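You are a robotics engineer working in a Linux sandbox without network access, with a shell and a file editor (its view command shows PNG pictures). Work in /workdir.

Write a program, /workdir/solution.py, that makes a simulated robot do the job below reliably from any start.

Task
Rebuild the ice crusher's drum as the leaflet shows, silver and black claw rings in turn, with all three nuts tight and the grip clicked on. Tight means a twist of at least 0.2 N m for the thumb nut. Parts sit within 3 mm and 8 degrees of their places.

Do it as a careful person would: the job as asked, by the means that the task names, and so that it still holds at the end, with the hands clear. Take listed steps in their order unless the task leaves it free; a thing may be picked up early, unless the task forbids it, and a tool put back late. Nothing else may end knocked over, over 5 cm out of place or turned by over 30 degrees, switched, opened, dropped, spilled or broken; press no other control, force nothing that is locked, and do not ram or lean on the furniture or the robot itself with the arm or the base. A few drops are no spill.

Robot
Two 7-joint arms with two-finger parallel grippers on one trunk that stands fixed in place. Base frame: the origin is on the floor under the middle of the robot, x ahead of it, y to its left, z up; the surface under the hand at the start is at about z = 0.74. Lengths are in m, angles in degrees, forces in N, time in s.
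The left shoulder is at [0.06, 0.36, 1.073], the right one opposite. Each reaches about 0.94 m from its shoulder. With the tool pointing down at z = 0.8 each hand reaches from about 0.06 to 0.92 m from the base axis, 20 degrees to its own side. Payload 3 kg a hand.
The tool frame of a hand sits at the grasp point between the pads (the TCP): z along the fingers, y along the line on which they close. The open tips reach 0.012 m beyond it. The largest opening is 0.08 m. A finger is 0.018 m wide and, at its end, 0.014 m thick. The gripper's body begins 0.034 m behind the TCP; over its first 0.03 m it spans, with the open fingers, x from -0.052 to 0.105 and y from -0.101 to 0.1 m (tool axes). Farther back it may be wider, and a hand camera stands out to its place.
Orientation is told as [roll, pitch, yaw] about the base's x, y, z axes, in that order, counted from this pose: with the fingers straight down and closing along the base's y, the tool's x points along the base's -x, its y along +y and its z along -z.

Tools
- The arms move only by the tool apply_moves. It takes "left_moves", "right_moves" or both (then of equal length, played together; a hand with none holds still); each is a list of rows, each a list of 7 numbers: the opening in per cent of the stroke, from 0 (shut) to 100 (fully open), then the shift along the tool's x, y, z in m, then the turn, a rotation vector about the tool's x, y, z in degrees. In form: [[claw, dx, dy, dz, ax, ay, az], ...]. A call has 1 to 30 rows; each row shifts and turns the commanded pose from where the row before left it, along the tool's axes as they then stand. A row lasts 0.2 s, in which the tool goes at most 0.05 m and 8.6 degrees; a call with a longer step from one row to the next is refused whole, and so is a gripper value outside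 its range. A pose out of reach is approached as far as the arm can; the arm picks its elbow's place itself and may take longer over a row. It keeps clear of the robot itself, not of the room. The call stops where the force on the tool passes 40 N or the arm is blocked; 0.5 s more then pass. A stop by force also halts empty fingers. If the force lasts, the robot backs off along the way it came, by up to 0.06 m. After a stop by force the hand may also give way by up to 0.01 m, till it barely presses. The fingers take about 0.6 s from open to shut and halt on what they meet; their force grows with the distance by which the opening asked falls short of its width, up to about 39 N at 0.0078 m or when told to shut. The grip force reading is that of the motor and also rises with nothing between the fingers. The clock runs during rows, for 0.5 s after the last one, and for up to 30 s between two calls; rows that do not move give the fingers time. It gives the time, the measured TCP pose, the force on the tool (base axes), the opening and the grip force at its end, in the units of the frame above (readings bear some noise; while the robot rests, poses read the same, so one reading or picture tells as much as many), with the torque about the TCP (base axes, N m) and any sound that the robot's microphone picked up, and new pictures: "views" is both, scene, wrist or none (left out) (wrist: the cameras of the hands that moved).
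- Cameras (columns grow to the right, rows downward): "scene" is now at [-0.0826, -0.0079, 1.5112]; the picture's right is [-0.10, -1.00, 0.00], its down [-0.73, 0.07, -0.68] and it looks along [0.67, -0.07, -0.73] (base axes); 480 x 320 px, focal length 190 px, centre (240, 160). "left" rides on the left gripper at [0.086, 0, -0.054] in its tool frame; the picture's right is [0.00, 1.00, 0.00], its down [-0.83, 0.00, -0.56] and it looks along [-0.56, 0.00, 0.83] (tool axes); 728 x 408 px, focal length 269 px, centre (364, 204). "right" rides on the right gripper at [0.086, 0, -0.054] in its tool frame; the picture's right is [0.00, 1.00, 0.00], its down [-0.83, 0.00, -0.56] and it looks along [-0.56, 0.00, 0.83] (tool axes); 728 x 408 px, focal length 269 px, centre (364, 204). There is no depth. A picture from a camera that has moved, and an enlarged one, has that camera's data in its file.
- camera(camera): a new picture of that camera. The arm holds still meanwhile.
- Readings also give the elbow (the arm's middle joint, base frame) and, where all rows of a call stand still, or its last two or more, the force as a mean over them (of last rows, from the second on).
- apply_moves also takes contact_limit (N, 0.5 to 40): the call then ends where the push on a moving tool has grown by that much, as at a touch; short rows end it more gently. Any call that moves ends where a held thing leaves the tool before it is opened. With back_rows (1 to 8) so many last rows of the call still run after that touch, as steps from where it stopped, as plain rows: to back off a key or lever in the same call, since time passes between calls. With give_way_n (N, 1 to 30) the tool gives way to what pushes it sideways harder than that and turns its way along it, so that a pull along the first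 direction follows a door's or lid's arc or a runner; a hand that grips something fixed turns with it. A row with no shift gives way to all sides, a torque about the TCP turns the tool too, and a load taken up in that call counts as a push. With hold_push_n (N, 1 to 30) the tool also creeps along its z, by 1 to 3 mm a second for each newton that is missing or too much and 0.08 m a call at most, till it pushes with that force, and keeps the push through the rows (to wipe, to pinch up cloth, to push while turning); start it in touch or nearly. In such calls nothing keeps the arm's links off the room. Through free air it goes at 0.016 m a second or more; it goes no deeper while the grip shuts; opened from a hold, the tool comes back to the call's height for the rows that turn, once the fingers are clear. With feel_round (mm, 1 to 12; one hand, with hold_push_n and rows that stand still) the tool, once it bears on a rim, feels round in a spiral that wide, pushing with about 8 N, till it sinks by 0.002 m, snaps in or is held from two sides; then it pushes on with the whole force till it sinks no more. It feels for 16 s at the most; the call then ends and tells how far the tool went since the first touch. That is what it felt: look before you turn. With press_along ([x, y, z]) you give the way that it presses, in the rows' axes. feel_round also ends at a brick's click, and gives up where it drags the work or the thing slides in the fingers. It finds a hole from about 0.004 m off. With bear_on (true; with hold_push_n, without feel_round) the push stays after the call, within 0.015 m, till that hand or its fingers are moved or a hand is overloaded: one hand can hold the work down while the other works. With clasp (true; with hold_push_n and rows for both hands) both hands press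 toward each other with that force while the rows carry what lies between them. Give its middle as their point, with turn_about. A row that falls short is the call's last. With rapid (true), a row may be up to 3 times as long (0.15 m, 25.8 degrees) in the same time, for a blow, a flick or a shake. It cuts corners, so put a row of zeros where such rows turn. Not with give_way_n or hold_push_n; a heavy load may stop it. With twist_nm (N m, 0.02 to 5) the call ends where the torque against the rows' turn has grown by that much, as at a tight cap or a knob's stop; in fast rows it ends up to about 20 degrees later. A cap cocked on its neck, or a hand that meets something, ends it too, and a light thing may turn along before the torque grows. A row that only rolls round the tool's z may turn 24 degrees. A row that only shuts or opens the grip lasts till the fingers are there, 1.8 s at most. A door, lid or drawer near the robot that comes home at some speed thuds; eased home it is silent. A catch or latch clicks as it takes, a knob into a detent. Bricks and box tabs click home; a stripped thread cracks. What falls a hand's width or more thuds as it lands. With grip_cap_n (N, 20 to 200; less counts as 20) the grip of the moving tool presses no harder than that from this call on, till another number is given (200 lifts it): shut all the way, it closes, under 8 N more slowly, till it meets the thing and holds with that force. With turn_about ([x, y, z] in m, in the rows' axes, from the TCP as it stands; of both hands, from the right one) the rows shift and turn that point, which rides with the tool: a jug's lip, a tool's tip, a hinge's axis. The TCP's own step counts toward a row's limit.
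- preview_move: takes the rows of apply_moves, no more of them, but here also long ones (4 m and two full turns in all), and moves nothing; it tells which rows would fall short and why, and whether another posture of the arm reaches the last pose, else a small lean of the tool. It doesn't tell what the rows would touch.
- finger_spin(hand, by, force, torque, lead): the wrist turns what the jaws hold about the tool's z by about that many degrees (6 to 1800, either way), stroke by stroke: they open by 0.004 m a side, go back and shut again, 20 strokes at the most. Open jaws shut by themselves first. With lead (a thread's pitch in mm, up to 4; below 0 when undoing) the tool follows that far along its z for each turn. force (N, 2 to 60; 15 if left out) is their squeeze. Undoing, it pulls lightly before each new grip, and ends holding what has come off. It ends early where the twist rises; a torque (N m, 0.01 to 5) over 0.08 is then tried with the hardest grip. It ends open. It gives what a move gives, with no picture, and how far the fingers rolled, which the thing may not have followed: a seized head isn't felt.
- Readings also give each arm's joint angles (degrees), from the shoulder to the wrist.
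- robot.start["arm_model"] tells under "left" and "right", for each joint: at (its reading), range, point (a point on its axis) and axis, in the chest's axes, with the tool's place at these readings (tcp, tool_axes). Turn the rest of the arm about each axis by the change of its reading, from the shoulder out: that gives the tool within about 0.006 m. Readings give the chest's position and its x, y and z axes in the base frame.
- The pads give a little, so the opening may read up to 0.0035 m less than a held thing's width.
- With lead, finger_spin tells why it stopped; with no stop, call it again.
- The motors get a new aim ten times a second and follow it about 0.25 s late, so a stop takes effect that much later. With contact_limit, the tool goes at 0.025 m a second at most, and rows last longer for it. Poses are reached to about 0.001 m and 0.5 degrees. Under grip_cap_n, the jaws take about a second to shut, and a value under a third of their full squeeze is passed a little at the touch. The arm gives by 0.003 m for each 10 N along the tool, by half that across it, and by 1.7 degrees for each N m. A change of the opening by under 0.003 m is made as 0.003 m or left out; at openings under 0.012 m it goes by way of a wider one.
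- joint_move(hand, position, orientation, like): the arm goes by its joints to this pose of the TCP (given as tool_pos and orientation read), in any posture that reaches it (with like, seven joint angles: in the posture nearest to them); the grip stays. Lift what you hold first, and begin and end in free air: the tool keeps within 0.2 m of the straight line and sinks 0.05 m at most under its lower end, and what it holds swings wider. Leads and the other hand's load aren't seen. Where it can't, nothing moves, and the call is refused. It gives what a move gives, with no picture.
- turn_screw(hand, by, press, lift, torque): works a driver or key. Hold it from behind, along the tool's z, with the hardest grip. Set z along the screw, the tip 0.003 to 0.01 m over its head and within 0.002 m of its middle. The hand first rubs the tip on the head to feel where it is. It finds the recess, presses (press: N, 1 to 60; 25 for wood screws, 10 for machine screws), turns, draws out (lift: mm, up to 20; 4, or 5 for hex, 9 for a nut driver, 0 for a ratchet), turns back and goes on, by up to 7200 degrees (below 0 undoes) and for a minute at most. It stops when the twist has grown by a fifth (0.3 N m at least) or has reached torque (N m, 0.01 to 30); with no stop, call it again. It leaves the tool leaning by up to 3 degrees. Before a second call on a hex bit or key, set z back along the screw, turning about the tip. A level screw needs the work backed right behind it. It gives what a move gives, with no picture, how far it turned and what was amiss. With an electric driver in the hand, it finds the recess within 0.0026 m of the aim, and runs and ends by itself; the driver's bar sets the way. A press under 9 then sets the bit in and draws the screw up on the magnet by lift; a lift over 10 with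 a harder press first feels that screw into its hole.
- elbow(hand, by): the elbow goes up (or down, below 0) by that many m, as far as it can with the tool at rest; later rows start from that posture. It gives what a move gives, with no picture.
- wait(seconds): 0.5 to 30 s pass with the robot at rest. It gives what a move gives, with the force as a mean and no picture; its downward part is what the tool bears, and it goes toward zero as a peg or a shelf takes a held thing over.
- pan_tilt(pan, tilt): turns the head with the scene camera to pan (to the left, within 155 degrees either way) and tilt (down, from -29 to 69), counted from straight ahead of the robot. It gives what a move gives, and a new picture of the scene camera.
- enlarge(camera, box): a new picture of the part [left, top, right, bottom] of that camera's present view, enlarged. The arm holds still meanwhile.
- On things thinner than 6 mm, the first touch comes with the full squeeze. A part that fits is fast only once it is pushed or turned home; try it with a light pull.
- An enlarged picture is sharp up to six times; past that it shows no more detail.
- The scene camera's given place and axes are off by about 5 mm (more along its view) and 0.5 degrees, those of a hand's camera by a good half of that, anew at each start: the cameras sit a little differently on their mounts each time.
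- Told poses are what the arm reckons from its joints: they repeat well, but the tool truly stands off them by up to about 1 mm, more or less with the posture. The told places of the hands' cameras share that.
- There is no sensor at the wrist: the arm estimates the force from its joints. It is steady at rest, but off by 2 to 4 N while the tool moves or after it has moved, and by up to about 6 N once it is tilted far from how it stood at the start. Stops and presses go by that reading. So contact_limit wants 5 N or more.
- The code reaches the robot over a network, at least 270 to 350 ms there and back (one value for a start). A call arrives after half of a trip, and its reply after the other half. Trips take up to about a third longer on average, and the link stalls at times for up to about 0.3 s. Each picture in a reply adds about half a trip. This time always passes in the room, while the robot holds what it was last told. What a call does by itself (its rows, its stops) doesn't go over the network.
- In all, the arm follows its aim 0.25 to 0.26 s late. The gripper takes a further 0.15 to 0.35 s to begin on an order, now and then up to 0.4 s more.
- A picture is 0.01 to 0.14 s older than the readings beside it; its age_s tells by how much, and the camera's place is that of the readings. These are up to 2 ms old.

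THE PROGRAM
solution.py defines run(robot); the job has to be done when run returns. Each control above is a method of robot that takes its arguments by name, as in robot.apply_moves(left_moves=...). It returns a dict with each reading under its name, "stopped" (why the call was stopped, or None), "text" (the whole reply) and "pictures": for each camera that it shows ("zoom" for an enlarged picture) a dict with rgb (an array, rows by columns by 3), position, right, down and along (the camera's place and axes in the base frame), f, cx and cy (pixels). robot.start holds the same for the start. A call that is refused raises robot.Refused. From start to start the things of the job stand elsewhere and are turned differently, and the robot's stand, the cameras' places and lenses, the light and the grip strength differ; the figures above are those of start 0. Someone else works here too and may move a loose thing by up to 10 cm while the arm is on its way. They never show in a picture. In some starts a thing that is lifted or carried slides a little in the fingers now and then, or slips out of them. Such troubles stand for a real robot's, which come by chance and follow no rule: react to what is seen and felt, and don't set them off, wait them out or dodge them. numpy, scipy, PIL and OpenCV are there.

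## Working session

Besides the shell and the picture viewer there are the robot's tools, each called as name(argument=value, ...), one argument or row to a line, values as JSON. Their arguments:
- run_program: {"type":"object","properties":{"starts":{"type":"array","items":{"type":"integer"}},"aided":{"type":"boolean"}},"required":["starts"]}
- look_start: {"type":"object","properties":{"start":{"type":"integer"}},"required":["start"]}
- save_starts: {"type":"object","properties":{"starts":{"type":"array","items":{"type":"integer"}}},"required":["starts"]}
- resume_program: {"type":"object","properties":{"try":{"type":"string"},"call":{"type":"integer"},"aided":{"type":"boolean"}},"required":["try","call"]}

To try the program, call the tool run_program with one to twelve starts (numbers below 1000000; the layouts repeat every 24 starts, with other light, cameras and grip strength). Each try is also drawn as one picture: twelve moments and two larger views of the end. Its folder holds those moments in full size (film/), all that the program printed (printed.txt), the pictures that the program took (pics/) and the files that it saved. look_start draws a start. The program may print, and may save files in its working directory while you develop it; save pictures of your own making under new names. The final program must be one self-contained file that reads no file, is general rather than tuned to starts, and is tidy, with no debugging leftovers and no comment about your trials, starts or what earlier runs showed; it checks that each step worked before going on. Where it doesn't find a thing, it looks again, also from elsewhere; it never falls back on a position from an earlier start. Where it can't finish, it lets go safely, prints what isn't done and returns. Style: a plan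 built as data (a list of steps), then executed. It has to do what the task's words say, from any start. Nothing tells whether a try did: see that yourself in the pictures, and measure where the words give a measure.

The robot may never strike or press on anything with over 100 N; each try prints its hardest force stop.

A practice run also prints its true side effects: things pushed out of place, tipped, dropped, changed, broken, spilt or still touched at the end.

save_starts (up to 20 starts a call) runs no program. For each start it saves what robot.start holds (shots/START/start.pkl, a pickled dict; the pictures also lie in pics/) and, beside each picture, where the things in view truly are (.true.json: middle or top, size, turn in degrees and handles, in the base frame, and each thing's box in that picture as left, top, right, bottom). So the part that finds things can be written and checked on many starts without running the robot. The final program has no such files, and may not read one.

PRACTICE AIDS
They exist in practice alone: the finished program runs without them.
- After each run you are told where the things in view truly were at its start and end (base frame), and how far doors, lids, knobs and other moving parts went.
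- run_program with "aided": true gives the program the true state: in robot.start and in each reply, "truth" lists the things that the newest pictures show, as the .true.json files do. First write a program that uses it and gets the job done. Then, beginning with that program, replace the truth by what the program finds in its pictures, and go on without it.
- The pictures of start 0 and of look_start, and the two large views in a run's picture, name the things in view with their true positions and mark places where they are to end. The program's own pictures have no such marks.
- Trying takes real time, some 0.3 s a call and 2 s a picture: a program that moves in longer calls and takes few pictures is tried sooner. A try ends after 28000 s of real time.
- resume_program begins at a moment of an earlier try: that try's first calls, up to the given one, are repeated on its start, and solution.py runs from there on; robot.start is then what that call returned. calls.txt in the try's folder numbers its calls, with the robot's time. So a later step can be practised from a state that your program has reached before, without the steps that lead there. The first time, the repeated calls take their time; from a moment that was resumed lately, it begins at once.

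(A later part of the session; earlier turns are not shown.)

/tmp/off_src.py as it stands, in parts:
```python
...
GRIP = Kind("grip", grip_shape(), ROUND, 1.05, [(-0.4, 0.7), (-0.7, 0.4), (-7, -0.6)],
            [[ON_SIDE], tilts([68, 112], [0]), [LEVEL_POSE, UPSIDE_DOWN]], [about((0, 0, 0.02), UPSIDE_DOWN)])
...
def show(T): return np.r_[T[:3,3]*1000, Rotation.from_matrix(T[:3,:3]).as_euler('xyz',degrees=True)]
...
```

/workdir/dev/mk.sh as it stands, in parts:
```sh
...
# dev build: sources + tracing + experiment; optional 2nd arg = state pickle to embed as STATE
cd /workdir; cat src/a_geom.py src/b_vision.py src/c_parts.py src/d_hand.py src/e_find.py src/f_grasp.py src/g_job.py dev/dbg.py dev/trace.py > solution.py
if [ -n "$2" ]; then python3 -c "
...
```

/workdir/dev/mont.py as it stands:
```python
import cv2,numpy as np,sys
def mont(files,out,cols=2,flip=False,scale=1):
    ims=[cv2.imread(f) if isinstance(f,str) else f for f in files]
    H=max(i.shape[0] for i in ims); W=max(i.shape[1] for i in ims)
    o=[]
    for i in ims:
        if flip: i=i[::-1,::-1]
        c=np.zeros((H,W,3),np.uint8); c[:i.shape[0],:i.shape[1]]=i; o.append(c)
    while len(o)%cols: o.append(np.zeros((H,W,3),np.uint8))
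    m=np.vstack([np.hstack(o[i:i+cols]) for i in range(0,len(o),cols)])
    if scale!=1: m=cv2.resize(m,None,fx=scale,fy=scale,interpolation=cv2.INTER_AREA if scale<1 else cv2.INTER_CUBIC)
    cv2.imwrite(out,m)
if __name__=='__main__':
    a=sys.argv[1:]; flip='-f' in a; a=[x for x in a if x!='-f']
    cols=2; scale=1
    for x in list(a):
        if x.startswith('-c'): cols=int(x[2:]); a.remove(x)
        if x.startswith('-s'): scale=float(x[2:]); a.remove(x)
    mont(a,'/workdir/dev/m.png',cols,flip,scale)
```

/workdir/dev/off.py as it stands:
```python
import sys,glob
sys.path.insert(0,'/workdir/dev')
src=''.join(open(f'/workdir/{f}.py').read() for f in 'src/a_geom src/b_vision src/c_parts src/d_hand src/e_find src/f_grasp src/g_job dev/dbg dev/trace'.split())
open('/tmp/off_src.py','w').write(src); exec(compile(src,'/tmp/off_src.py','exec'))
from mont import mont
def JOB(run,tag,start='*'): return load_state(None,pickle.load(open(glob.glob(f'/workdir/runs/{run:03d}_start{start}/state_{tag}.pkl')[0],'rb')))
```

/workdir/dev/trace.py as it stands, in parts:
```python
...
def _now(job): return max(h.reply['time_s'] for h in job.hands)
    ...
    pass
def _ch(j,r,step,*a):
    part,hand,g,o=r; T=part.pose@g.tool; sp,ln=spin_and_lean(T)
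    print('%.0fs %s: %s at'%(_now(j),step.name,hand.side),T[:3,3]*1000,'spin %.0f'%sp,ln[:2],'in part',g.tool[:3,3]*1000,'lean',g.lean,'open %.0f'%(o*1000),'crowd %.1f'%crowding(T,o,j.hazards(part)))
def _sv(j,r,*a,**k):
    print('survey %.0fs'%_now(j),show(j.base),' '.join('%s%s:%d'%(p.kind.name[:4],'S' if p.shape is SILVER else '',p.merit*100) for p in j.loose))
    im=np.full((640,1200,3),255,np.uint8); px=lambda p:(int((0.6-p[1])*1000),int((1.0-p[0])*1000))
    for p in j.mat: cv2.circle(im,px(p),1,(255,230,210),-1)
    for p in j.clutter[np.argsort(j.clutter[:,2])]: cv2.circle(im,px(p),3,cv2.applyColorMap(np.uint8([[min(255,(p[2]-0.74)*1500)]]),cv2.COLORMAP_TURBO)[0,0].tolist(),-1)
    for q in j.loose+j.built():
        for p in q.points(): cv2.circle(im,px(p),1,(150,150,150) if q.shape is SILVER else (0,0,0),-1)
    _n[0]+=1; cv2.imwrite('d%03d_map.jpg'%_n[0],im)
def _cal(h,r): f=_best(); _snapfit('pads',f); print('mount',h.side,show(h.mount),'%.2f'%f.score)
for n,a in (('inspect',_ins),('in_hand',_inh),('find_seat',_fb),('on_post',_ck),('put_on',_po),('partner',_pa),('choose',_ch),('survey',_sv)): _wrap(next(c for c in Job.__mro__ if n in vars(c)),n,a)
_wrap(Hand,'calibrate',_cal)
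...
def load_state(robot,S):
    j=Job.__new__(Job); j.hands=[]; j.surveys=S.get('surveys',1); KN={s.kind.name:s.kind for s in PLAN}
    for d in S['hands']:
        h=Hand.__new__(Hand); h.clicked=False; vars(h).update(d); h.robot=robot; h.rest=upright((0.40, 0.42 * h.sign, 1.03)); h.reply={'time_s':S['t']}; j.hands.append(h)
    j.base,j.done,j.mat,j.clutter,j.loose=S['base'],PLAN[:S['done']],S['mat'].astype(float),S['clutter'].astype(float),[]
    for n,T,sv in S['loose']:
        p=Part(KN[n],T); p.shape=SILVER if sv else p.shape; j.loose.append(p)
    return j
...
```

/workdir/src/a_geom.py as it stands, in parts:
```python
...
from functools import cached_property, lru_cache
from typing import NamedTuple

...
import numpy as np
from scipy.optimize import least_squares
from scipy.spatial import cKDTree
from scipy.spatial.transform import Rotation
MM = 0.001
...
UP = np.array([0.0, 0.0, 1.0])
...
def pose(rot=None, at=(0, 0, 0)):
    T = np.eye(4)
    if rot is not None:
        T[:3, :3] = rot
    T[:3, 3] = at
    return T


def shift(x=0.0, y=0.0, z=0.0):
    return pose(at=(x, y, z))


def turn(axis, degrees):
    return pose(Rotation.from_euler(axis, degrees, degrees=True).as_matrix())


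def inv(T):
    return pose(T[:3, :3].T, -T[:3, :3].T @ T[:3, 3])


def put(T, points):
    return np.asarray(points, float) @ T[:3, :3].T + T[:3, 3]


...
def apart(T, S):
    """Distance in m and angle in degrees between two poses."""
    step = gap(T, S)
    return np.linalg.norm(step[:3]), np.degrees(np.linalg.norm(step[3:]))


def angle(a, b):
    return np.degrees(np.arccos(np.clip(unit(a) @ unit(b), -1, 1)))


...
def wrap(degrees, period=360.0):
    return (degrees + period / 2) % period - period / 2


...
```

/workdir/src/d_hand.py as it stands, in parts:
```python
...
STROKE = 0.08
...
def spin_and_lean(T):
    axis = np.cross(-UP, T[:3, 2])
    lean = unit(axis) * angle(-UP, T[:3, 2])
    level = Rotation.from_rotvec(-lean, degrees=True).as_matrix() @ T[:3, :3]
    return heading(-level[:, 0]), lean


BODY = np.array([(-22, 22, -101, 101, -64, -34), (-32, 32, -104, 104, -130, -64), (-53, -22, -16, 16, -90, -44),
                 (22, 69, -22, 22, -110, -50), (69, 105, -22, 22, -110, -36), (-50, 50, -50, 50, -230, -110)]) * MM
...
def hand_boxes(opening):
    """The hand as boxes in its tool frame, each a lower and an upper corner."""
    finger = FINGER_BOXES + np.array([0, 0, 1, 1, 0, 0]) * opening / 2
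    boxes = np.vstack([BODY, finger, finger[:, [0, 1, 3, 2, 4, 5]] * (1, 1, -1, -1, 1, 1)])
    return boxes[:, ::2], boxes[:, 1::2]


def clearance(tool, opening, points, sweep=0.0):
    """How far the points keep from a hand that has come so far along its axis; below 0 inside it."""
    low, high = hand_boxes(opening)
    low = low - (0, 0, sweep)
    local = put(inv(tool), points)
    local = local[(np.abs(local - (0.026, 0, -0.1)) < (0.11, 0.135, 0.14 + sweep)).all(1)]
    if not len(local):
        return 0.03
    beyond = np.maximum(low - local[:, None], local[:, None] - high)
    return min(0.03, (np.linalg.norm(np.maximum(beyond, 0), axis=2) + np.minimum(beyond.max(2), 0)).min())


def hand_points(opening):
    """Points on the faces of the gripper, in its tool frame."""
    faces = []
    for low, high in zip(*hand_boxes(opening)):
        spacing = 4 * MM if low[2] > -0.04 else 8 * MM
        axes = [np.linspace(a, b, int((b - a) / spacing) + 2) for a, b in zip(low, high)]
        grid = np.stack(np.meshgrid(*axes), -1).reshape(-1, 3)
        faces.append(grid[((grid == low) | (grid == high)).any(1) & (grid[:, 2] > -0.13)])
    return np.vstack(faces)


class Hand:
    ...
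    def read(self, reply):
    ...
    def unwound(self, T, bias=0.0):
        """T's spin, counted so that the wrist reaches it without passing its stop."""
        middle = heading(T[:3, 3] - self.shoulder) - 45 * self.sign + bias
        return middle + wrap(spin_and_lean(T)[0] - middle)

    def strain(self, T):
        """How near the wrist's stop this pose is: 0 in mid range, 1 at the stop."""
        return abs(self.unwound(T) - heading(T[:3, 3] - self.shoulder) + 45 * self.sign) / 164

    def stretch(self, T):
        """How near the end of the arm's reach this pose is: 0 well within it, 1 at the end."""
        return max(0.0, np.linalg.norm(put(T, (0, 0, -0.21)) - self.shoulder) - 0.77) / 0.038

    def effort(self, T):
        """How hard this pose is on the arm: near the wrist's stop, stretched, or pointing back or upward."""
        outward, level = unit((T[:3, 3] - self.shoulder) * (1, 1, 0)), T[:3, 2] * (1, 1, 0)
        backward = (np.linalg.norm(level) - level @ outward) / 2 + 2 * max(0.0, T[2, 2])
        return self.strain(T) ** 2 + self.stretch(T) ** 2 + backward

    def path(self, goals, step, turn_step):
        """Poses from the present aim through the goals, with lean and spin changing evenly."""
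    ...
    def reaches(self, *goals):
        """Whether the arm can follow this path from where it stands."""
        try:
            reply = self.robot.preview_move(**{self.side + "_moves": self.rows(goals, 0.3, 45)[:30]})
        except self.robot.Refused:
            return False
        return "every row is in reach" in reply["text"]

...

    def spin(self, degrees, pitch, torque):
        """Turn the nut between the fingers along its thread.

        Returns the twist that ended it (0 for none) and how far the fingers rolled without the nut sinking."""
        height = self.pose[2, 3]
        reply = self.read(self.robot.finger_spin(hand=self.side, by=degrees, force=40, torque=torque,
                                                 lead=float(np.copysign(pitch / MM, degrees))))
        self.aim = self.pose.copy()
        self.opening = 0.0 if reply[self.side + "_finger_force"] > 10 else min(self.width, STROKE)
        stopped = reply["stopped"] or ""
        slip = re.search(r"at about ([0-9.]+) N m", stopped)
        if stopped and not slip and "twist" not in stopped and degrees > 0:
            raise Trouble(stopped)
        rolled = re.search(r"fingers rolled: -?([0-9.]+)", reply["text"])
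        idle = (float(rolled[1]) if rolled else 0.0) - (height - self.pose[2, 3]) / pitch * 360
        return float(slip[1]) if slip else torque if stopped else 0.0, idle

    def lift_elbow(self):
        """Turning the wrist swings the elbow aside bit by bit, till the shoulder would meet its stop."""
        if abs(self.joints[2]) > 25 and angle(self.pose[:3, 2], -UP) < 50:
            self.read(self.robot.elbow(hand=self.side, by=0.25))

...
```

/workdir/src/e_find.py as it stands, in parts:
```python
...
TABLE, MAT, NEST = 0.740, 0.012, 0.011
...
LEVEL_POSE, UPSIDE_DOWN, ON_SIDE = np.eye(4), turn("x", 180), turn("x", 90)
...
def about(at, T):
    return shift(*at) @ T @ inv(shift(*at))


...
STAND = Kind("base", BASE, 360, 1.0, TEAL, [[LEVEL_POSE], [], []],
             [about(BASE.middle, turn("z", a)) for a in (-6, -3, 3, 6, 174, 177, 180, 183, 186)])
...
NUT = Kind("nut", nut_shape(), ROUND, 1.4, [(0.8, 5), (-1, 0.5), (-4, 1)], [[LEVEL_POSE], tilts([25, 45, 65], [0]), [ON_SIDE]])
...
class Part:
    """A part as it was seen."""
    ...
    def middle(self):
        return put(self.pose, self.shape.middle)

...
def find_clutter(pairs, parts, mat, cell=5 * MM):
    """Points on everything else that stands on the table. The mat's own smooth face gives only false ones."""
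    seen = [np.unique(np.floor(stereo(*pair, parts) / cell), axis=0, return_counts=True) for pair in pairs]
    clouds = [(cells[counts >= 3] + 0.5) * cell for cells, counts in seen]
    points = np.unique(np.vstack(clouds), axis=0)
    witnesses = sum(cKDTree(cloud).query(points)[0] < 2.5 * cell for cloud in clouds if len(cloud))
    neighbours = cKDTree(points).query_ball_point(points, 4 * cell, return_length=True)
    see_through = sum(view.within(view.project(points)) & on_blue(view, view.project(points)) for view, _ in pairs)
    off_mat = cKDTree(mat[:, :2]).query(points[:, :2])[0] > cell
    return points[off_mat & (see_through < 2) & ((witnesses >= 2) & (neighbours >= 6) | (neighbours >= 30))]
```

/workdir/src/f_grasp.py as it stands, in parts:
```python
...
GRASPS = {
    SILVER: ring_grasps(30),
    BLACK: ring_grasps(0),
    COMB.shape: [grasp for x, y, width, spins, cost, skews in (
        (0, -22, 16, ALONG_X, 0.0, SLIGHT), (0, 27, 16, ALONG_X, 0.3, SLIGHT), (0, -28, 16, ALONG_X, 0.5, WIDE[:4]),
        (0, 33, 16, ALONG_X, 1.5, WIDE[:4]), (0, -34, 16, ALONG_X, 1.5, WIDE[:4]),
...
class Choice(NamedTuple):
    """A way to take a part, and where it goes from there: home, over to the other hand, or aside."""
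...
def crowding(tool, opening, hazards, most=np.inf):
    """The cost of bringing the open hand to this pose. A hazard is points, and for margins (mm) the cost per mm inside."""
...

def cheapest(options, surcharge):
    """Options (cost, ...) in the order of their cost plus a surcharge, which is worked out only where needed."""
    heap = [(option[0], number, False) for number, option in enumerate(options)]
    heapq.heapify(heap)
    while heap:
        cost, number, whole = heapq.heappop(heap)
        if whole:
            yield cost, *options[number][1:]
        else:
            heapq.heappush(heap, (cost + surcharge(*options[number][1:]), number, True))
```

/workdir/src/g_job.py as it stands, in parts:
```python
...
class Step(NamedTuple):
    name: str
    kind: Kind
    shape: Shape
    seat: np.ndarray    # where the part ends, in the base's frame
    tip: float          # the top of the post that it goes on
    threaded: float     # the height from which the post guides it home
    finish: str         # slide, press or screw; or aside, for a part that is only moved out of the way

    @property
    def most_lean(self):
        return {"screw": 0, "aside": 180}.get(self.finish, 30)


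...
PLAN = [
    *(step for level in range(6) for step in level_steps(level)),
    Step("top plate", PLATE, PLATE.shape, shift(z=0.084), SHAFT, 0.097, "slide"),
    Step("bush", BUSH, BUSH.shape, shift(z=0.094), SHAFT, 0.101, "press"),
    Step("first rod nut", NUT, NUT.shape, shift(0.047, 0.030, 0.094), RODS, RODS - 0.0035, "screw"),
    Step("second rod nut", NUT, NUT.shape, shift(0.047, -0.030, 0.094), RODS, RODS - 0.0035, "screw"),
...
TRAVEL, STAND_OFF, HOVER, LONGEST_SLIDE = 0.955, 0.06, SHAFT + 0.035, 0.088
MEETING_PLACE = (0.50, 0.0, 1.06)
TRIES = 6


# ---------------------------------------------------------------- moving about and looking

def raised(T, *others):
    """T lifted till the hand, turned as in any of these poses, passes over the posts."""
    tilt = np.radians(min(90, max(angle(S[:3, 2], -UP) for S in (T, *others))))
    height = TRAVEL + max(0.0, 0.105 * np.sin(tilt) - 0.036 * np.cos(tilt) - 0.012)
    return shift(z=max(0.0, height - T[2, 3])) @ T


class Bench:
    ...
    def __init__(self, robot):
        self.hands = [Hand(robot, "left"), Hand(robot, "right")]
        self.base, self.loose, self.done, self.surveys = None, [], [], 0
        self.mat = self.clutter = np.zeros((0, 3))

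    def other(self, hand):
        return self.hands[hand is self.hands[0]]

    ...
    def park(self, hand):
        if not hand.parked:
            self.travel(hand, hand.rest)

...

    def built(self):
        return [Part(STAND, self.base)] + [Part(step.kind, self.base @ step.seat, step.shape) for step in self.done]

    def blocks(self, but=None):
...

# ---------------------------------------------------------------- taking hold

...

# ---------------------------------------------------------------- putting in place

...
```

```bash
cd /workdir && python3 - <<'E'
p='src/d_hand.py'; s=open(p).read()
a=s.index('def clearance'); b=s.index('def hand_points')
s=s[:a]+'''def clearance(tool, opening, points, sweep=0.0, far=0.02):
    """How far the points keep from a hand that has come so far along its axis; below 0 inside it."""
    low, high = hand_boxes(opening)
    low, local, room = low - (0, 0, sweep), put(inv(tool), points), far
    for group in (slice(0, len(BODY)), slice(len(BODY), None)):
        near = local[((local > low[group].min(0) - far) & (local < high[group].max(0) + far)).all(1), None]
        beyond = np.maximum(low[group] - near, near - high[group])
        room = (np.linalg.norm(np.maximum(beyond, 0), axis=2) + np.minimum(beyond.max(2), 0)).min(initial=room)
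    return room


'''+s[b:]
a=s.index('    def spin(self'); b=s.index('    def lift_elbow')
s=s[:a]+'''    def spin(self, degrees, pitch, torque):
        """Turn the nut between the fingers along its thread; tells whether the twist ended that."""
        reply = self.read(self.robot.finger_spin(hand=self.side, by=degrees, force=40, torque=torque,
                                                 lead=float(np.copysign(pitch / MM, degrees))))
        self.aim = self.pose.copy()
        self.opening = 0.0 if reply[self.side + "_finger_force"] > 10 else min(self.width, STROKE)
        return bool(re.search("twist|too hard", reply["stopped"] or ""))

'''+s[b:]
open(p,'w').write(s)

p='src/a_geom.py'; s=open(p).read()
s=s.replace("from scipy.optimize import least_squares\n","from scipy.sparse.csgraph import connected_components\n")
open(p,'w').write(s)

p='src/e_find.py'; s=open(p).read()
s=s.replace('''    return points[off_mat & (see_through < 2) & ((witnesses >= 2) & (neighbours >= 6) | (neighbours >= 30))]
''','''    points = points[off_mat & (see_through < 2) & ((witnesses >= 2) & (neighbours >= 6) | (neighbours >= 30))]
    tree = cKDTree(points)
    count, thing = connected_components(tree.sparse_distance_matrix(tree, 3 * cell))
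    foot, size = np.full(count, np.inf), np.bincount(thing, minlength=count)
    np.minimum.at(foot, thing, points[:, 2] - TABLE)
    return points[((foot < 0.04) | (foot < 0.13) & (size >= 25))[thing]]
''').replace("The mat's own smooth face gives only false ones.","Those on the smooth mat and those afloat are false.")
open(p,'w').write(s)

p='src/g_job.py'; s=open(p).read()
a=s.index('# ---------------------------------------------------------------- taking hold'); b=s.index('# ---------------------------------------------------------------- putting in place')
new='''# ---------------------------------------------------------------- choosing a grasp

class Planner(Bench):
    """Works out how to get at a part."""

    def hazards(self, part, done=None):
        """What the hand has to keep off at this part, the two tall sorts first; with done, as the drum will then stand."""
        near = lambda points, reach: points[np.linalg.norm(points[:, :2] - part.middle[:2], axis=1) < reach]
        table = np.stack(np.meshgrid(*[np.arange(-0.16, 0.16, 0.006)] * 2, [0]), -1).reshape(-1, 3) + (*part.middle[:2], TABLE)
        ground = np.vstack([near(table, 0.06), table[::4], near(self.mat, 0.06), near(self.mat[::29], 0.16)])
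        foot = part.points()[:, 2].min()
        ground[:, 2] += np.clip(wrap(foot - TABLE, MAT), -2 * MM, 2 * MM)
        others = np.vstack([np.zeros((0, 3))] + [p.points()[::3] for p in self.loose if p is not part and done is None])
        built = np.vstack([p.points()[::7] for p in self.built(done)])
        nest = put(self.base, [(x, y, -0.004) for x in np.arange(-0.066, 0.082, 0.004) for y in np.arange(-0.06, 0.061, 0.004)])
        clutter = near(self.clutter, 0.2)
        low = clutter[:, 2] < TABLE + 0.04
        return [(near(np.vstack([built, nest]), 0.25), {6: 0.4, 1: 10.0}), (clutter[~low], {16: 0.15, 6: 0.6, 0: 3.0}),
                (ground, {1.5: 3.0}), (part.points(), {1.5: 1.0}), (near(others, 0.2), {4: 0.4, 0: 1.0}), (clutter[low], {4: 0.2})]

    def seated(self, step, hand, held, near):
        """The tool's pose with the part on its seat, turned as its symmetry allows to suit the arm."""
        tools = [self.base @ step.seat @ turn("z", a) @ inv(held) for a in np.arange(0, 360, max(step.kind.period, 15))]
        return min(tools, key=lambda T: hand.effort(T) + abs(hand.unwound(T) - hand.unwound(near)) / 1000)

    def release_height(self, tool, opening):
        """How far above this pose the hand has to stay to keep off what is built."""
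        points = np.vstack([part.points()[::2] for part in self.built()])
        points, low, high = points[points[:, 2] > tool[2, 3] - 0.06], -0.2 * MM, 0.16
        while high - low > 0.2 * MM:
            rise = (low + high) / 2
            free = clearance(shift(z=rise) @ tool, opening, points, 0.1, 2 * MM) > 1.2 * MM
            low, high = (low, rise) if free else (rise, high)
        return max(high, 0.0)

    def way_home(self, step, hand, grasp, near):
        """The tool's poses over the post and at its lowest, and their cost; none if this grasp can't bring the part there."""
        seat, height = self.seated(step, hand, inv(grasp.tool), near), step.seat[2, 3]
        hover = shift(z=HOVER - height) @ seat
        rise = self.release_height(seat, grasp.width + 0.006) if hand.stretch(hover) < 1 else np.inf
        if rise > (0.5 * MM if step.finish == "screw" else step.threaded - height):
            return [], np.inf
        return [hover, shift(z=rise) @ seat], (rise > LONGEST_SLIDE) + 2 * hand.strain(seat) ** 6 + 3 * hand.stretch(hover) ** 2

    def partner(self, step, taker, held, width):
        """A grasp with which the taker gets a part that the other hand holds so, and can bring it home; or None."""
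        giver = put(inv(held), hand_points(width + 0.008))
        hazards = [(giver, {2.5: 4.0, 12: 0.1}), (Part(step.kind, LEVEL_POSE, step.shape).points(), {1.5: 1.0})]
        options = [(grasp.cost + grasp.lean / 30, grasp) for grasp in GRASPS[step.shape] if grasp.lean <= step.most_lean]
        for _, grasp in cheapest(options, lambda grasp: crowding(grasp.tool, grasp.width + 0.010, hazards), 6):
            if self.way_home(step, taker, grasp, taker.aim)[0]:
                return grasp

    @staticmethod
    def offered(step, held):
        """A nut goes on either way up, so the side that faces away from the hand counts as its top."""
        return held @ about(NUT.shape.middle, UPSIDE_DOWN) if step.kind is NUT and held[2, 2] < 0 else held

    def options(self, step, part, ways):
        """Every choice for this part, with what it costs in free space."""
        for grasp in GRASPS[step.shape]:
            tilt = angle(part.pose[:3, :3] @ grasp.tool[:3, 2], -UP)
            skews = grasp.skews if tilt < 48 else ()
            onward = {"home" if grasp.lean <= step.most_lean else "over", "aside"} & set(ways)
            for skew, hand in product(skews, self.hands):
                tool = Choice(part, hand, grasp, skew, 0, "").tool
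                if hand.strain(tool) < 0.95 and hand.stretch(tool) < 1:
                    cost = (grasp.cost + tilt / 25 + abs(skew) / 15 + 4 * max(0, -hand.sign * tool[1, 3]) + hand.strain(tool) ** 4
                            + 2 * hand.stretch(tool) ** 2
                            + sum(4 for miss in self.misses if np.less(apart(miss, tool), (0.012, 25)).all()))
                    for way, (play, extra) in product(onward, PLAYS):
                        yield (cost + extra + ways[way] + (grasp.lean / 30 if way == "home" else 0),
                               Choice(part, hand, grasp, skew, play, way))

    def choices(self, step, parts, ways=WAYS, done=None):
        """The choices whose crowding is bearable, the cheapest first, each with its cost and its path on to the post."""
        hazards, known = {part: self.hazards(part, done) for part in parts}, {}

        def once(key, work, *arguments):
            if key not in known:
                known[key] = work(*arguments)
            return known[key]

        def squeeze(choice):
            tool, around = choice.tool, hazards[choice.part]
            cost = crowding(tool, choice.opening, around, MOST_CROWDING)
            for rise in (0.0, 0.04, 0.08)[:3 * (cost < MOST_CROWDING)]:
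                cost = max(cost, crowding(shift(z=rise) @ tool @ shift(z=-STAND_OFF), max(choice.opening, 0.045), around[:2]))
            return cost if cost < MOST_CROWDING else np.inf

        def surcharge(choice):
            return once((choice.part, id(choice.grasp), choice.skew, choice.play), squeeze, choice)

        def onward(choice):
            if choice.onward == "home":
                return once((choice.hand, id(choice.grasp)), self.way_home, step, choice.hand, choice.grasp, choice.tool)
            if choice.onward == "over":
                held, taker = self.offered(step, inv(choice.grasp.tool)), self.other(choice.hand)
                if not once((taker, *held[:3, 2:].round(4).flat), self.partner, step, taker, held, choice.grasp.width):
                    return [], np.inf
            return [], 0.0

        options = [option for part in parts for option in self.options(step, part, ways)]
        for cost, choice in cheapest(options, surcharge, np.inf, lambda choice: onward(choice)[1]):
            yield cost, choice, onward(choice)[0]

    def choose(self, step, parts, ways=WAYS):
        """The cheapest choice that the arm can carry out; None if there is none."""
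        for _, choice, home in islice(self.choices(step, parts, ways), 60):
            self.park(self.other(choice.hand))
            if choice.hand.reaches(raised(choice.tool @ shift(z=-STAND_OFF)), choice.tool, raised(choice.tool), *home):
                return choice

'''
open('/tmp/planner.py','w').write(new)
s=s[:a]+new+'''
class Handler(Planner):
    pass


'''+s[b:]
s=s.replace("TRIES = 6\n","""TRIES = 6
WAYS = {"home": 0.0, "over": 4.0, "aside": 5.0}     # what it costs to go on from a grasp in each way
PLAYS = ((0.012, 0.0), (0.007, 0.4), (0.004, 1.5))  # how much wider than the part the fingers open, and at what cost
MOST_CROWDING = 7.0
""")
s=s.replace('''    def built(self):
        return [Part(STAND, self.base)] + [Part(step.kind, self.base @ step.seat, step.shape) for step in self.done]
''','''    def built(self, done=None):
        return [Part(STAND, self.base)] + [Part(step.kind, self.base @ step.seat, step.shape) for step in done or self.done]
''')
s=s.replace("self.base, self.loose, self.done, self.surveys = None, [], [], 0","self.base, self.loose, self.done, self.misses, self.surveys = None, [], [], [], 0")
s=s.replace('''        return {"screw": 0, "aside": 180}.get(self.finish, 30)''','''        return 0 if self.finish == "screw" else 30''').replace("slide, press or screw; or aside, for a part that is only moved out of the way","slide, press or screw")
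open(p,'w').write(s)

p='src/f_grasp.py'; s=open(p).read()
s=s[:s.index('def cheapest')]+'''def cheapest(options, *surcharges, most=1000.0):
    """Options (cost, thing) in the order of their cost plus surcharges, which are worked out only where needed."""
    heap = [(cost, number, 0) for number, (cost, _) in enumerate(options)]
    heapq.heapify(heap)
    while heap and heap[0][0] < most:
        cost, number, paid = heapq.heappop(heap)
        if paid == len(surcharges):
            yield cost, options[number][1]
        else:
            heapq.heappush(heap, (cost + surcharges[paid](options[number][1]), number, paid + 1))
'''
open(p,'w').write(s)
p='src/g_job.py'; s=open(p).read()
s=s.replace("hazards), 6):","hazards), most=6):").replace("cheapest(options, surcharge, np.inf, lambda","cheapest(options, surcharge, lambda")
open(p,'w').write(s)
p='src/a_geom.py'; s=open(p).read()
s=s.replace("from typing import","from itertools import islice, product\nfrom typing import")
open(p,'w').write(s)
p='dev/trace.py'; s=open(p).read()
a=s.index("def _ch("); b=s.index("def _sv(")
s=s[:a]+'''def tell(j,c):
    part,hand,g=c[:3]; T=c.tool; sp,ln=spin_and_lean(T)
    return ' '.join(map(str,(hand.side,c.onward,'at',np.round(T[:3,3]*1000),'spin %.0f'%sp,np.round(ln[:2]),'in part',np.round(g.tool[:3,3]*1000),'lean',g.lean,'skew',c.skew,'w %.0f open %.0f'%(g.width*1000,c.opening*1000),'crowd %.1f'%crowding(T,c.opening,j.hazards(part)))))
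def _ch(j,r,step,*a,**k): print('%.0fs %s:'%(_now(j),step.name),tell(j,r) if r else 'NO CHOICE')
'''+s[b:]
s=s.replace("j.surveys=S.get('surveys',1);","j.surveys=S.get('surveys',1); j.misses=[];").replace("h.clicked=False;","h.clicked=False; h.load=h.base=None;")
s=s.replace("('put_on',_po),","('put_on',_po),")
open(p,'w').write(s)
E
cat > dev/t28.py <<'E'
# offline plan through a layout
from off import *
import time,sys
def LAY(s): return load_state(None,pickle.load(open(f'/workdir/dev/lay/{s}/state_00.pkl','rb')))
if __name__=='__main__':
  for s in sys.argv[1:]:
    j=LAY(s); print('=====',s,np.round(j.base[:3,3]*1000))
    for step in PLAN:
        t=time.time(); parts=[p for p in j.loose if p.shape is step.shape]
        r=next(j.choices(step,parts),None); t=time.time()-t
        if r is None:
            print(step.name,'NONE %.0fs'%t,np.round(parts[0].middle*1000)); j.loose.remove(parts[0])
        else:
            if r[0]>3 or t>10: print(step.name,'cost %.1f %.0fs'%(r[0],t),tell(j,r[1]))
            j.loose.remove(r[1].part)
        if r is None or r[0]>6:
            k=LAY(s); p=parts[0] if r is None else r[1].part; p=next(q for q in k.loose if np.allclose(q.pose,p.pose))
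            r=next(k.choices(step,[p],{'aside':0}),None); print('     early:',r and '%.1f '%r[0]+tell(k,r[1]))
        j.done.append(step)
E
cd dev; (python3 t28.py 0 1 2 3 4 5 > /tmp/a.txt 2>&1 &) ; timeout 570 python3 t28.py 6 7 8 9 10 11 > /tmp/b.txt 2>&1; cat /tmp/a.txt /tmp/b.txt | sed 's/  */ /g' | cut -c1-200
```

```text
===== 6 [708. -33. 767.]
second rod nut cost 6.5 2s right over at [511. -49. 764.] spin 165 [10. -3.] in part [ 2. 6. 13.] lean 45 skew 0 w 27 open 39 crowd 1.7
 early: 2.5 right aside at [511. -49. 764.] spin 165 [10. -3.] in part [ 2. 6. 13.] lean 45 skew 0 w 27 open 39 crowd 1.7
crank cost 3.1 1s left home at [688. 63. 774.] spin -41 [ 0. -0.] in part [ 0. 0. 21.] lean 0 skew 0 w 24 open 36 crowd 1.4
thumb nut cost 6.7 1s right over at [ 511. -128. 762.] spin -13 [ 9. -8.] in part [ 3. 5. 12.] lean 45 skew 0 w 27 open 39 crowd 1.9
 early: 2.7 right aside at [ 511. -128. 762.] spin -13 [ 9. -8.] in part [ 3. 5. 12.] lean 45 skew 0 w 27 open 39 crowd 1.9
grip cost 5.5 3s left over at [625. 83. 770.] spin -14 [3. 7.] in part [ 2. -7. 20.] lean 90 skew 0 w 40 open 52 crowd 0.0
===== 7 [759. -85. 765.]
silver ring 5 cost 4.3 0s left home at [873. 224. 769.] spin -14 [-7. -9.] in part [ 2. 3. 18.] lean 30 skew 0 w 26 open 38 crowd 1.2
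grip cost 4.2 1s left over at [788. 192. 766.] spin -54 [-1. 1.] in part [-1. 5. 12.] lean 90 skew 0 w 22 open 34 crowd 0.0
===== 8 [707. -84. 767.]
grip cost 9.9 23s left aside at [580. 286. 757.] spin -99 [29. -8.] in part [ 2. 6. 33.] lean 60 skew 0 w 22 open 34 crowd 3.4
 early: 5.3 left aside at [580. 286. 757.] spin -99 [29. -8.] in part [ 2. 6. 33.] lean 60 skew 0 w 22 open 34 crowd 3.7
===== 9 [710. -85. 765.]
grip cost 7.4 5s left over at [598. 244. 769.] spin -85 [27. 3.] in part [ 5. 5. 20.] lean 90 skew -15 w 40 open 58 crowd 0.1
 early: 3.4 left aside at [598. 244. 769.] spin -85 [27. 3.] in part [ 5. 5. 20.] lean 90 skew -15 w 40 open 58 crowd 0.1
===== 10 [708. 64. 766.]
comb 5 cost 3.5 2s right home at [ 651. -246. 771.] spin 41 [ 0. -0.] in part [ 0. 33. 19.] lean 0 skew 0 w 16 open 28 crowd 1.3
comb 6 cost 3.6 1s right home at [ 497. -266. 758.] spin 42 [-0. -0.] in part [ 0. 27. 19.] lean 0 skew 0 w 16 open 28 crowd 2.8
grip cost 4.3 3s left over at [648. 263. 767.] spin -92 [0. 3.] in part [-1. -5. 12.] lean 90 skew 0 w 22 open 34 crowd 0.0
===== 11 [707. 67. 764.]
grip cost 4.3 3s left over at [569. 293. 768.] spin -114 [-4. -1.] in part [ 1. 5. 12.] lean 90 skew 0 w 22 open 34 crowd 0.0
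```

```bash
sleep 45; pgrep -f t28.py; cat /tmp/a.txt | sed 's/  */ /g' | cut -c1-200
```

```text
5905
```

```bash
sleep 90; pgrep -f t28.py; cat /tmp/a.txt | sed 's/  */ /g' | cut -c1-200
```

```text
===== 0 [708. -36. 766.]
silver ring 5 cost 3.9 0s left home at [561. 309. 769.] spin 76 [10. -7.] in part [ 2. 3. 18.] lean 30 skew 0 w 26 open 38 crowd 1.2
bush cost 4.2 0s right over at [475. -77. 754.] spin 75 [ 0. -0.] in part [-0. 0. -1.] lean 180 skew 0 w 28 open 40 crowd 0.0
grip cost 5.3 49s right over at [627. 60. 766.] spin 109 [-23. -6.] in part [-1. -4. 15.] lean 60 skew 0 w 22 open 34 crowd 0.0
===== 1 [757. 16. 768.]
comb 5 cost 3.3 2s right home at [ 702. -272. 766.] spin 130 [ 0. -0.] in part [ 0. 27. 14.] lean 0 skew -15 w 16 open 33 crowd 0.0
comb 6 cost 4.0 1s right home at [ 588. -349. 776.] spin 37 [0. 0.] in part [ 0. -22. 19.] lean 0 skew -15 w 16 open 28 crowd 2.2
thumb nut cost 6.9 2s right over at [ 552. -146. 759.] spin -2 [ -3. -15.] in part [-1. 5. 7.] lean 75 skew 0 w 27 open 39 crowd 2.1
 early: 2.5 right aside at [ 553. -146. 759.] spin -3 [-2. 0.] in part [-1. 5. 6.] lean 90 skew 0 w 27 open 39 crowd 2.2
grip NONE 16s [839. 5. 765.]
 early: None
===== 2 [709. 65. 764.]
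thumb nut cost 6.6 1s right over at [507. -37. 759.] spin 159 [ 12. -15.] in part [ 2. 4. 14.] lean 30 skew 0 w 27 open 31 crowd 0.0
 early: 2.6 right aside at [507. -37. 759.] spin 159 [ 12. -15.] in part [ 2. 4. 14.] lean 30 skew 0 w 27 open 31 crowd 0.0
grip cost 7.5 7s left over at [739. 168. 771.] spin -100 [-17. 3.] in part [-0. 11. 20.] lean 90 skew 0 w 40 open 52 crowd 1.5
 early: 1.3 left aside at [739. 165. 768.] spin -100 [-2. 0.] in part [ 2. 7. 20.] lean 90 skew 0 w 40 open 52 crowd 0.0
===== 3 [709. 16. 764.]
grip NONE 19s [797. -44. 761.]
 early: None
===== 4 [708. -36. 765.]
grip cost 10.3 15s left over at [763. 62. 769.] spin -120 [-14. 9.] in part [-2. 7. 4.] lean 105 skew -42 w 22 open 58 crowd 1.4
 early: 3.2 left aside at [765. 46. 773.] spin 27 [-1. -0.] in part [-3. 11. 20.] lean 90 skew 15 w 40 open 58 crowd 0.7
===== 5 [708. 67. 767.]
silver ring 5 cost 5.3 0s left home at [508. 393. 767.] spin -38 [18. 5.] in part [-2. -3. 18.] lean 30 skew 0 w 26 open 38 crowd 2.7
comb 6 cost 3.1 1s right home at [ 704. -257. 772.] spin 13 [ 0. -0.] in part [ 0. 27. 19.] lean 0 skew 15 w 16 open 33 crowd 1.3
thumb nut cost 9.7 1s right over at [ 779. -286. 761.] spin 70 [ 2. 12.] in part [ 2. 4. 14.] lean 30 skew 0 w 27 open 39 crowd 4.9
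 early: 5.7 right aside at [ 779. -286. 761.] spin 70 [ 2. 12.] in part [ 2. 4. 14.] lean 30 skew 0 w 27 open 39 crowd 4.9
grip cost 5.8 4s left over at [752. 165. 773.] spin -123 [-20. 6.] in part [ 2. -7. 27.] lean 105 skew 0 w 22 open 34 crowd 0.7
```

```bash
cd /workdir/dev && cat > t29.py <<'E'
from t28 import *
import off
off.MOST_CROWDING=60
for s in sys.argv[1:]:
    j=LAY(s); p=[p for p in j.loose if p.kind is GRIP][0]; print(s,show(inv(j.base)@p.pose),put(inv(j.base),p.middle)*1000,p.pose[:3,2])
    cl=j.clutter[(abs(j.clutter[:,1]-p.middle[1])<0.12)&(j.clutter[:,0]>j.base[0,3])]
    for z in np.arange(0.76,0.95,0.02):
        k=cl[abs(cl[:,2]-z)<0.01]
        if len(k): print('  z %.2f x-base'%z,np.percentile(k[:,0]-j.base[0,3],[0,5,50])*1000)
    H=j.hazards(p)
    for cost,c,_ in islice(j.choices(PLAN[-1],[p],{'aside':0}),8):
        print('%.1f'%cost,tell(j,c),[round(clearance(c.tool,c.opening,h[0],0.06)*1000,1) for h in H])
E
python3 t29.py 1 3 | sed 's/  */ /g'
```

```text
1 [ 25.81 95.27 -4.05 89.83 20.17 -48.13] [10.93 81.91 -3.99] [-0.67 0.74 0. ]
 z 0.76 x-base [115.87 125.87 135.87]
 z 0.78 x-base [135.87 140.87 150.87]
 z 0.80 x-base [150.87 155.87 160.87]
 z 0.82 x-base [160.87 165.87 170.87]
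 z 0.84 x-base [165.87 175.87 180.87]
 z 0.86 x-base [170.87 185.87 195.87]
3 [ 69.74 105.72 -3.78 -88.1 -17.25 150.27] [60. 88.27 -3.15] [-0.87 0.49 0.03]
 z 0.76 x-base [113.49 113.49 133.49]
 z 0.78 x-base [123.49 133.49 148.49]
 z 0.80 x-base [153.49 153.49 163.49]
 z 0.82 x-base [163.49 163.49 173.49]
 z 0.84 x-base [173.49 173.49 183.49]
 z 0.86 x-base [183.49 188.49 198.49]
 z 0.88 x-base [198.49 198.49 208.49]
 z 0.90 x-base [208.49 208.49 213.49]
13.1 right aside at [797. -45. 772.] spin 31 [ 3. -1.] in part [ 3. -11. 20.] lean 90 skew -30 w 40 open 64 crowd 8.0 [np.float64(1.4), np.float64(1.2), np.float64(8.4), np.float64(10.1), np.float64(20.0), np.float64(-1.4)]
13.2 right aside at [797. -45. 772.] spin 31 [ 3. -1.] in part [ 3. -11. 20.] lean 90 skew -30 w 40 open 69 crowd 8.5 [np.float64(1.2), np.float64(1.2), np.float64(8.3), np.float64(12.6), np.float64(20.0), np.float64(-3.4)]
14.2 right aside at [797. -45. 772.] spin 31 [ 3. -1.] in part [ 3. -11. 20.] lean 90 skew -30 w 40 open 61 crowd 8.0 [np.float64(1.4), np.float64(1.2), np.float64(8.4), np.float64(8.6), np.float64(20.0), np.float64(-1.4)]
17.8 right aside at [797. -47. 768.] spin 1 [17. 2.] in part [-0. -8. 20.] lean 90 skew 30 w 22 open 43 crowd 13.4 [np.float64(6.9), np.float64(12.3), np.float64(-2.8), np.float64(4.0), np.float64(7.8), np.float64(7.7)]
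18.7 right aside at [797. -47. 768.] spin 1 [17. 2.] in part [-0. -8. 20.] lean 90 skew 30 w 22 open 40 crowd 13.2 [np.float64(6.9), np.float64(12.3), np.float64(-2.7), np.float64(2.6), np.float64(9.0), np.float64(7.7)]
19.0 right aside at [797. -47. 768.] spin 1 [17. 2.] in part [-0. -8. 20.] lean 90 skew 30 w 22 open 48 crowd 15.0 [np.float64(6.9), np.float64(12.3), np.float64(-3.3), np.float64(6.5), np.float64(6.0), np.float64(7.7)]
19.4 right aside at [808. -53. 768.] spin -2 [ 17. -13.] in part [-0. -7. 8.] lean 75 skew 30 w 22 open 43 crowd 14.9 [np.float64(5.1), np.float64(20.0), np.float64(-3.3), np.float64(3.6), np.float64(5.6), np.float64(4.5)]
20.5 right aside at [808. -53. 768.] spin -2 [ 17. -13.] in part [-0. -7. 8.] lean 75 skew 30 w 22 open 40 crowd 14.9 [np.float64(5.1), np.float64(20.0), np.float64(-3.3), np.float64(2.3), np.float64(5.6), np.float64(4.5)]
```

```bash
cd /workdir && python3 - <<'E'
import pickle,cv2,numpy as np,sys
sys.path.insert(0,'dev')
from mont import mont
ims=[]
for s in (1,3):
    V=pickle.load(open(f'runs/020_start{s}/d003_views.pkl','rb'))
    ims+=[V[4][0][::-1,::-1,::-1],V[12][0][::-1,::-1,::-1]]
mont(ims,'dev/m.png',2)
E
```

```text
(no output)
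```

View /workdir/dev/m.png

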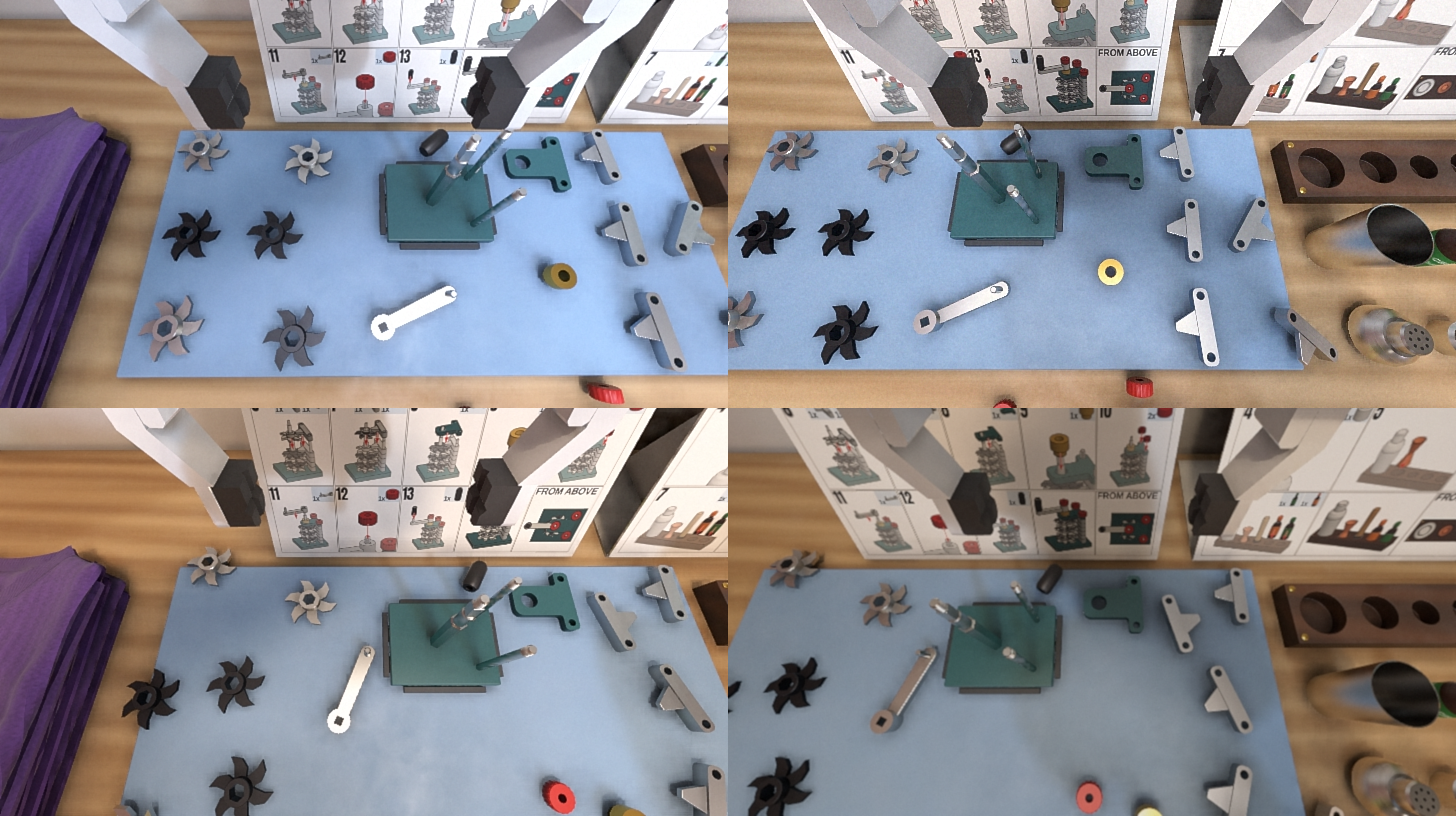

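```bash
cd /workdir && grep -n -E "grip|crank:|inspect" runs/020_start0/printed.txt | tail -22 | cut -c1-120; ls runs/020_start0/*inspect.jpg | tail -12; python3 dev/mont.py -c3 -s0.7 $(ls runs/020_start0/*inspect.jpg | tail -11 | sed -n '1,4p;7,11p')
```

```text
155:crank: the fingers did not get hold of the part
158:survey 1493s [707.09 -36.75 765.75   0.     0.   -90.77] nut:15 cran:9 grip:0
159:1526s crank: left at [628.39  57.38 766.62] spin -71 [2.98 4.17] in part [-1.29 -4.83 12.  ] lean 90 open 34 crowd 0
160:  inspect 0.71 [617.63  83.98 762.92  89.92  20.47  19.02] 
161:1530s crank: left at [627.77  56.81 770.42] spin -71 [-1.86  5.15] in part [-1.94  7.24 29.  ] lean 90 open 34 crowd
162:  inspect 0.70 [617.61  83.9  762.05  89.77  23.08  18.99] 
164:  inspect 0.74 [576.03 164.8  762.81  89.96  17.49  90.18] 
165:1558s crank: right at [542.27  17.95 765.82] spin -30 [-0.16 -0.05] in part [ 0.  0. 14.] lean 0 open 36 crowd 0.0
166:  inspect 0.86 [540.05  18.77 752.27  -0.14   0.16 149.55] 
172:  inspect 0.70 [ 456.11 -122.4   739.9    -0.4     0.46    7.19] 
184:1815s grip: left at [588.02 165.06 767.81] spin 0 [-2.49 -0.05] in part [-1.29  4.83 12.  ] lean 90 open 34 crowd 0.
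185:  inspect 0.64 [576.53 165.09 762.21  89.51  24.59  90.18] 
186:1819s grip: left at [603.53 164.59 769.63] spin -0 [  5.4  -15.43] in part [-3.62  6.27 27.06] lean 105 open 34 crow
187:  inspect 0.73 [576.99 165.01 762.02  89.53  19.92  90.01] 
190:grip: the fingers did not get hold of the part
194:survey 1899s [707.67 -36.83 766.22   0.     0.   -90.25] grip:2
195:1933s grip: left at [589.2  164.24 767.25] spin -0 [5.51 0.76] in part [ 1.29 -4.83 12.  ] lean 90 open 29 crowd 0.0
196:  inspect 0.64 [576.81 165.05 761.61 -89.44   6.35 -89.49] 
197:1937s grip: left at [603.8  164.46 769.07] spin -0 [  6.33 -15.54] in part [-0.   -7.24 27.06] lean 105 open 34 crow
198:  inspect 0.76 [576.85 165.   762.04 -89.58  15.19 -89.78] 
199:1957s grip: left at [588.83 165.01 765.42] spin 0 [ 0.19 -0.4 ] in part [-0.85 -3.19 12.  ] lean 90 open 34 crowd 0.
200:  inspect 0.62 [576.46 164.89 762.06 -89.52  14.48 -89.28] 
runs/020_start0/d087_inspect.jpg
runs/020_start0/d091_inspect.jpg
runs/020_start0/d096_inspect.jpg
runs/020_start0/d097_inspect.jpg
runs/020_start0/d098_inspect.jpg
runs/020_start0/d099_inspect.jpg
runs/020_start0/d103_inspect.jpg
runs/020_start0/d107_inspect.jpg
runs/020_start0/d108_inspect.jpg
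runs/020_start0/d114_inspect.jpg
runs/020_start0/d115_inspect.jpg
runs/020_start0/d116_inspect.jpg
```

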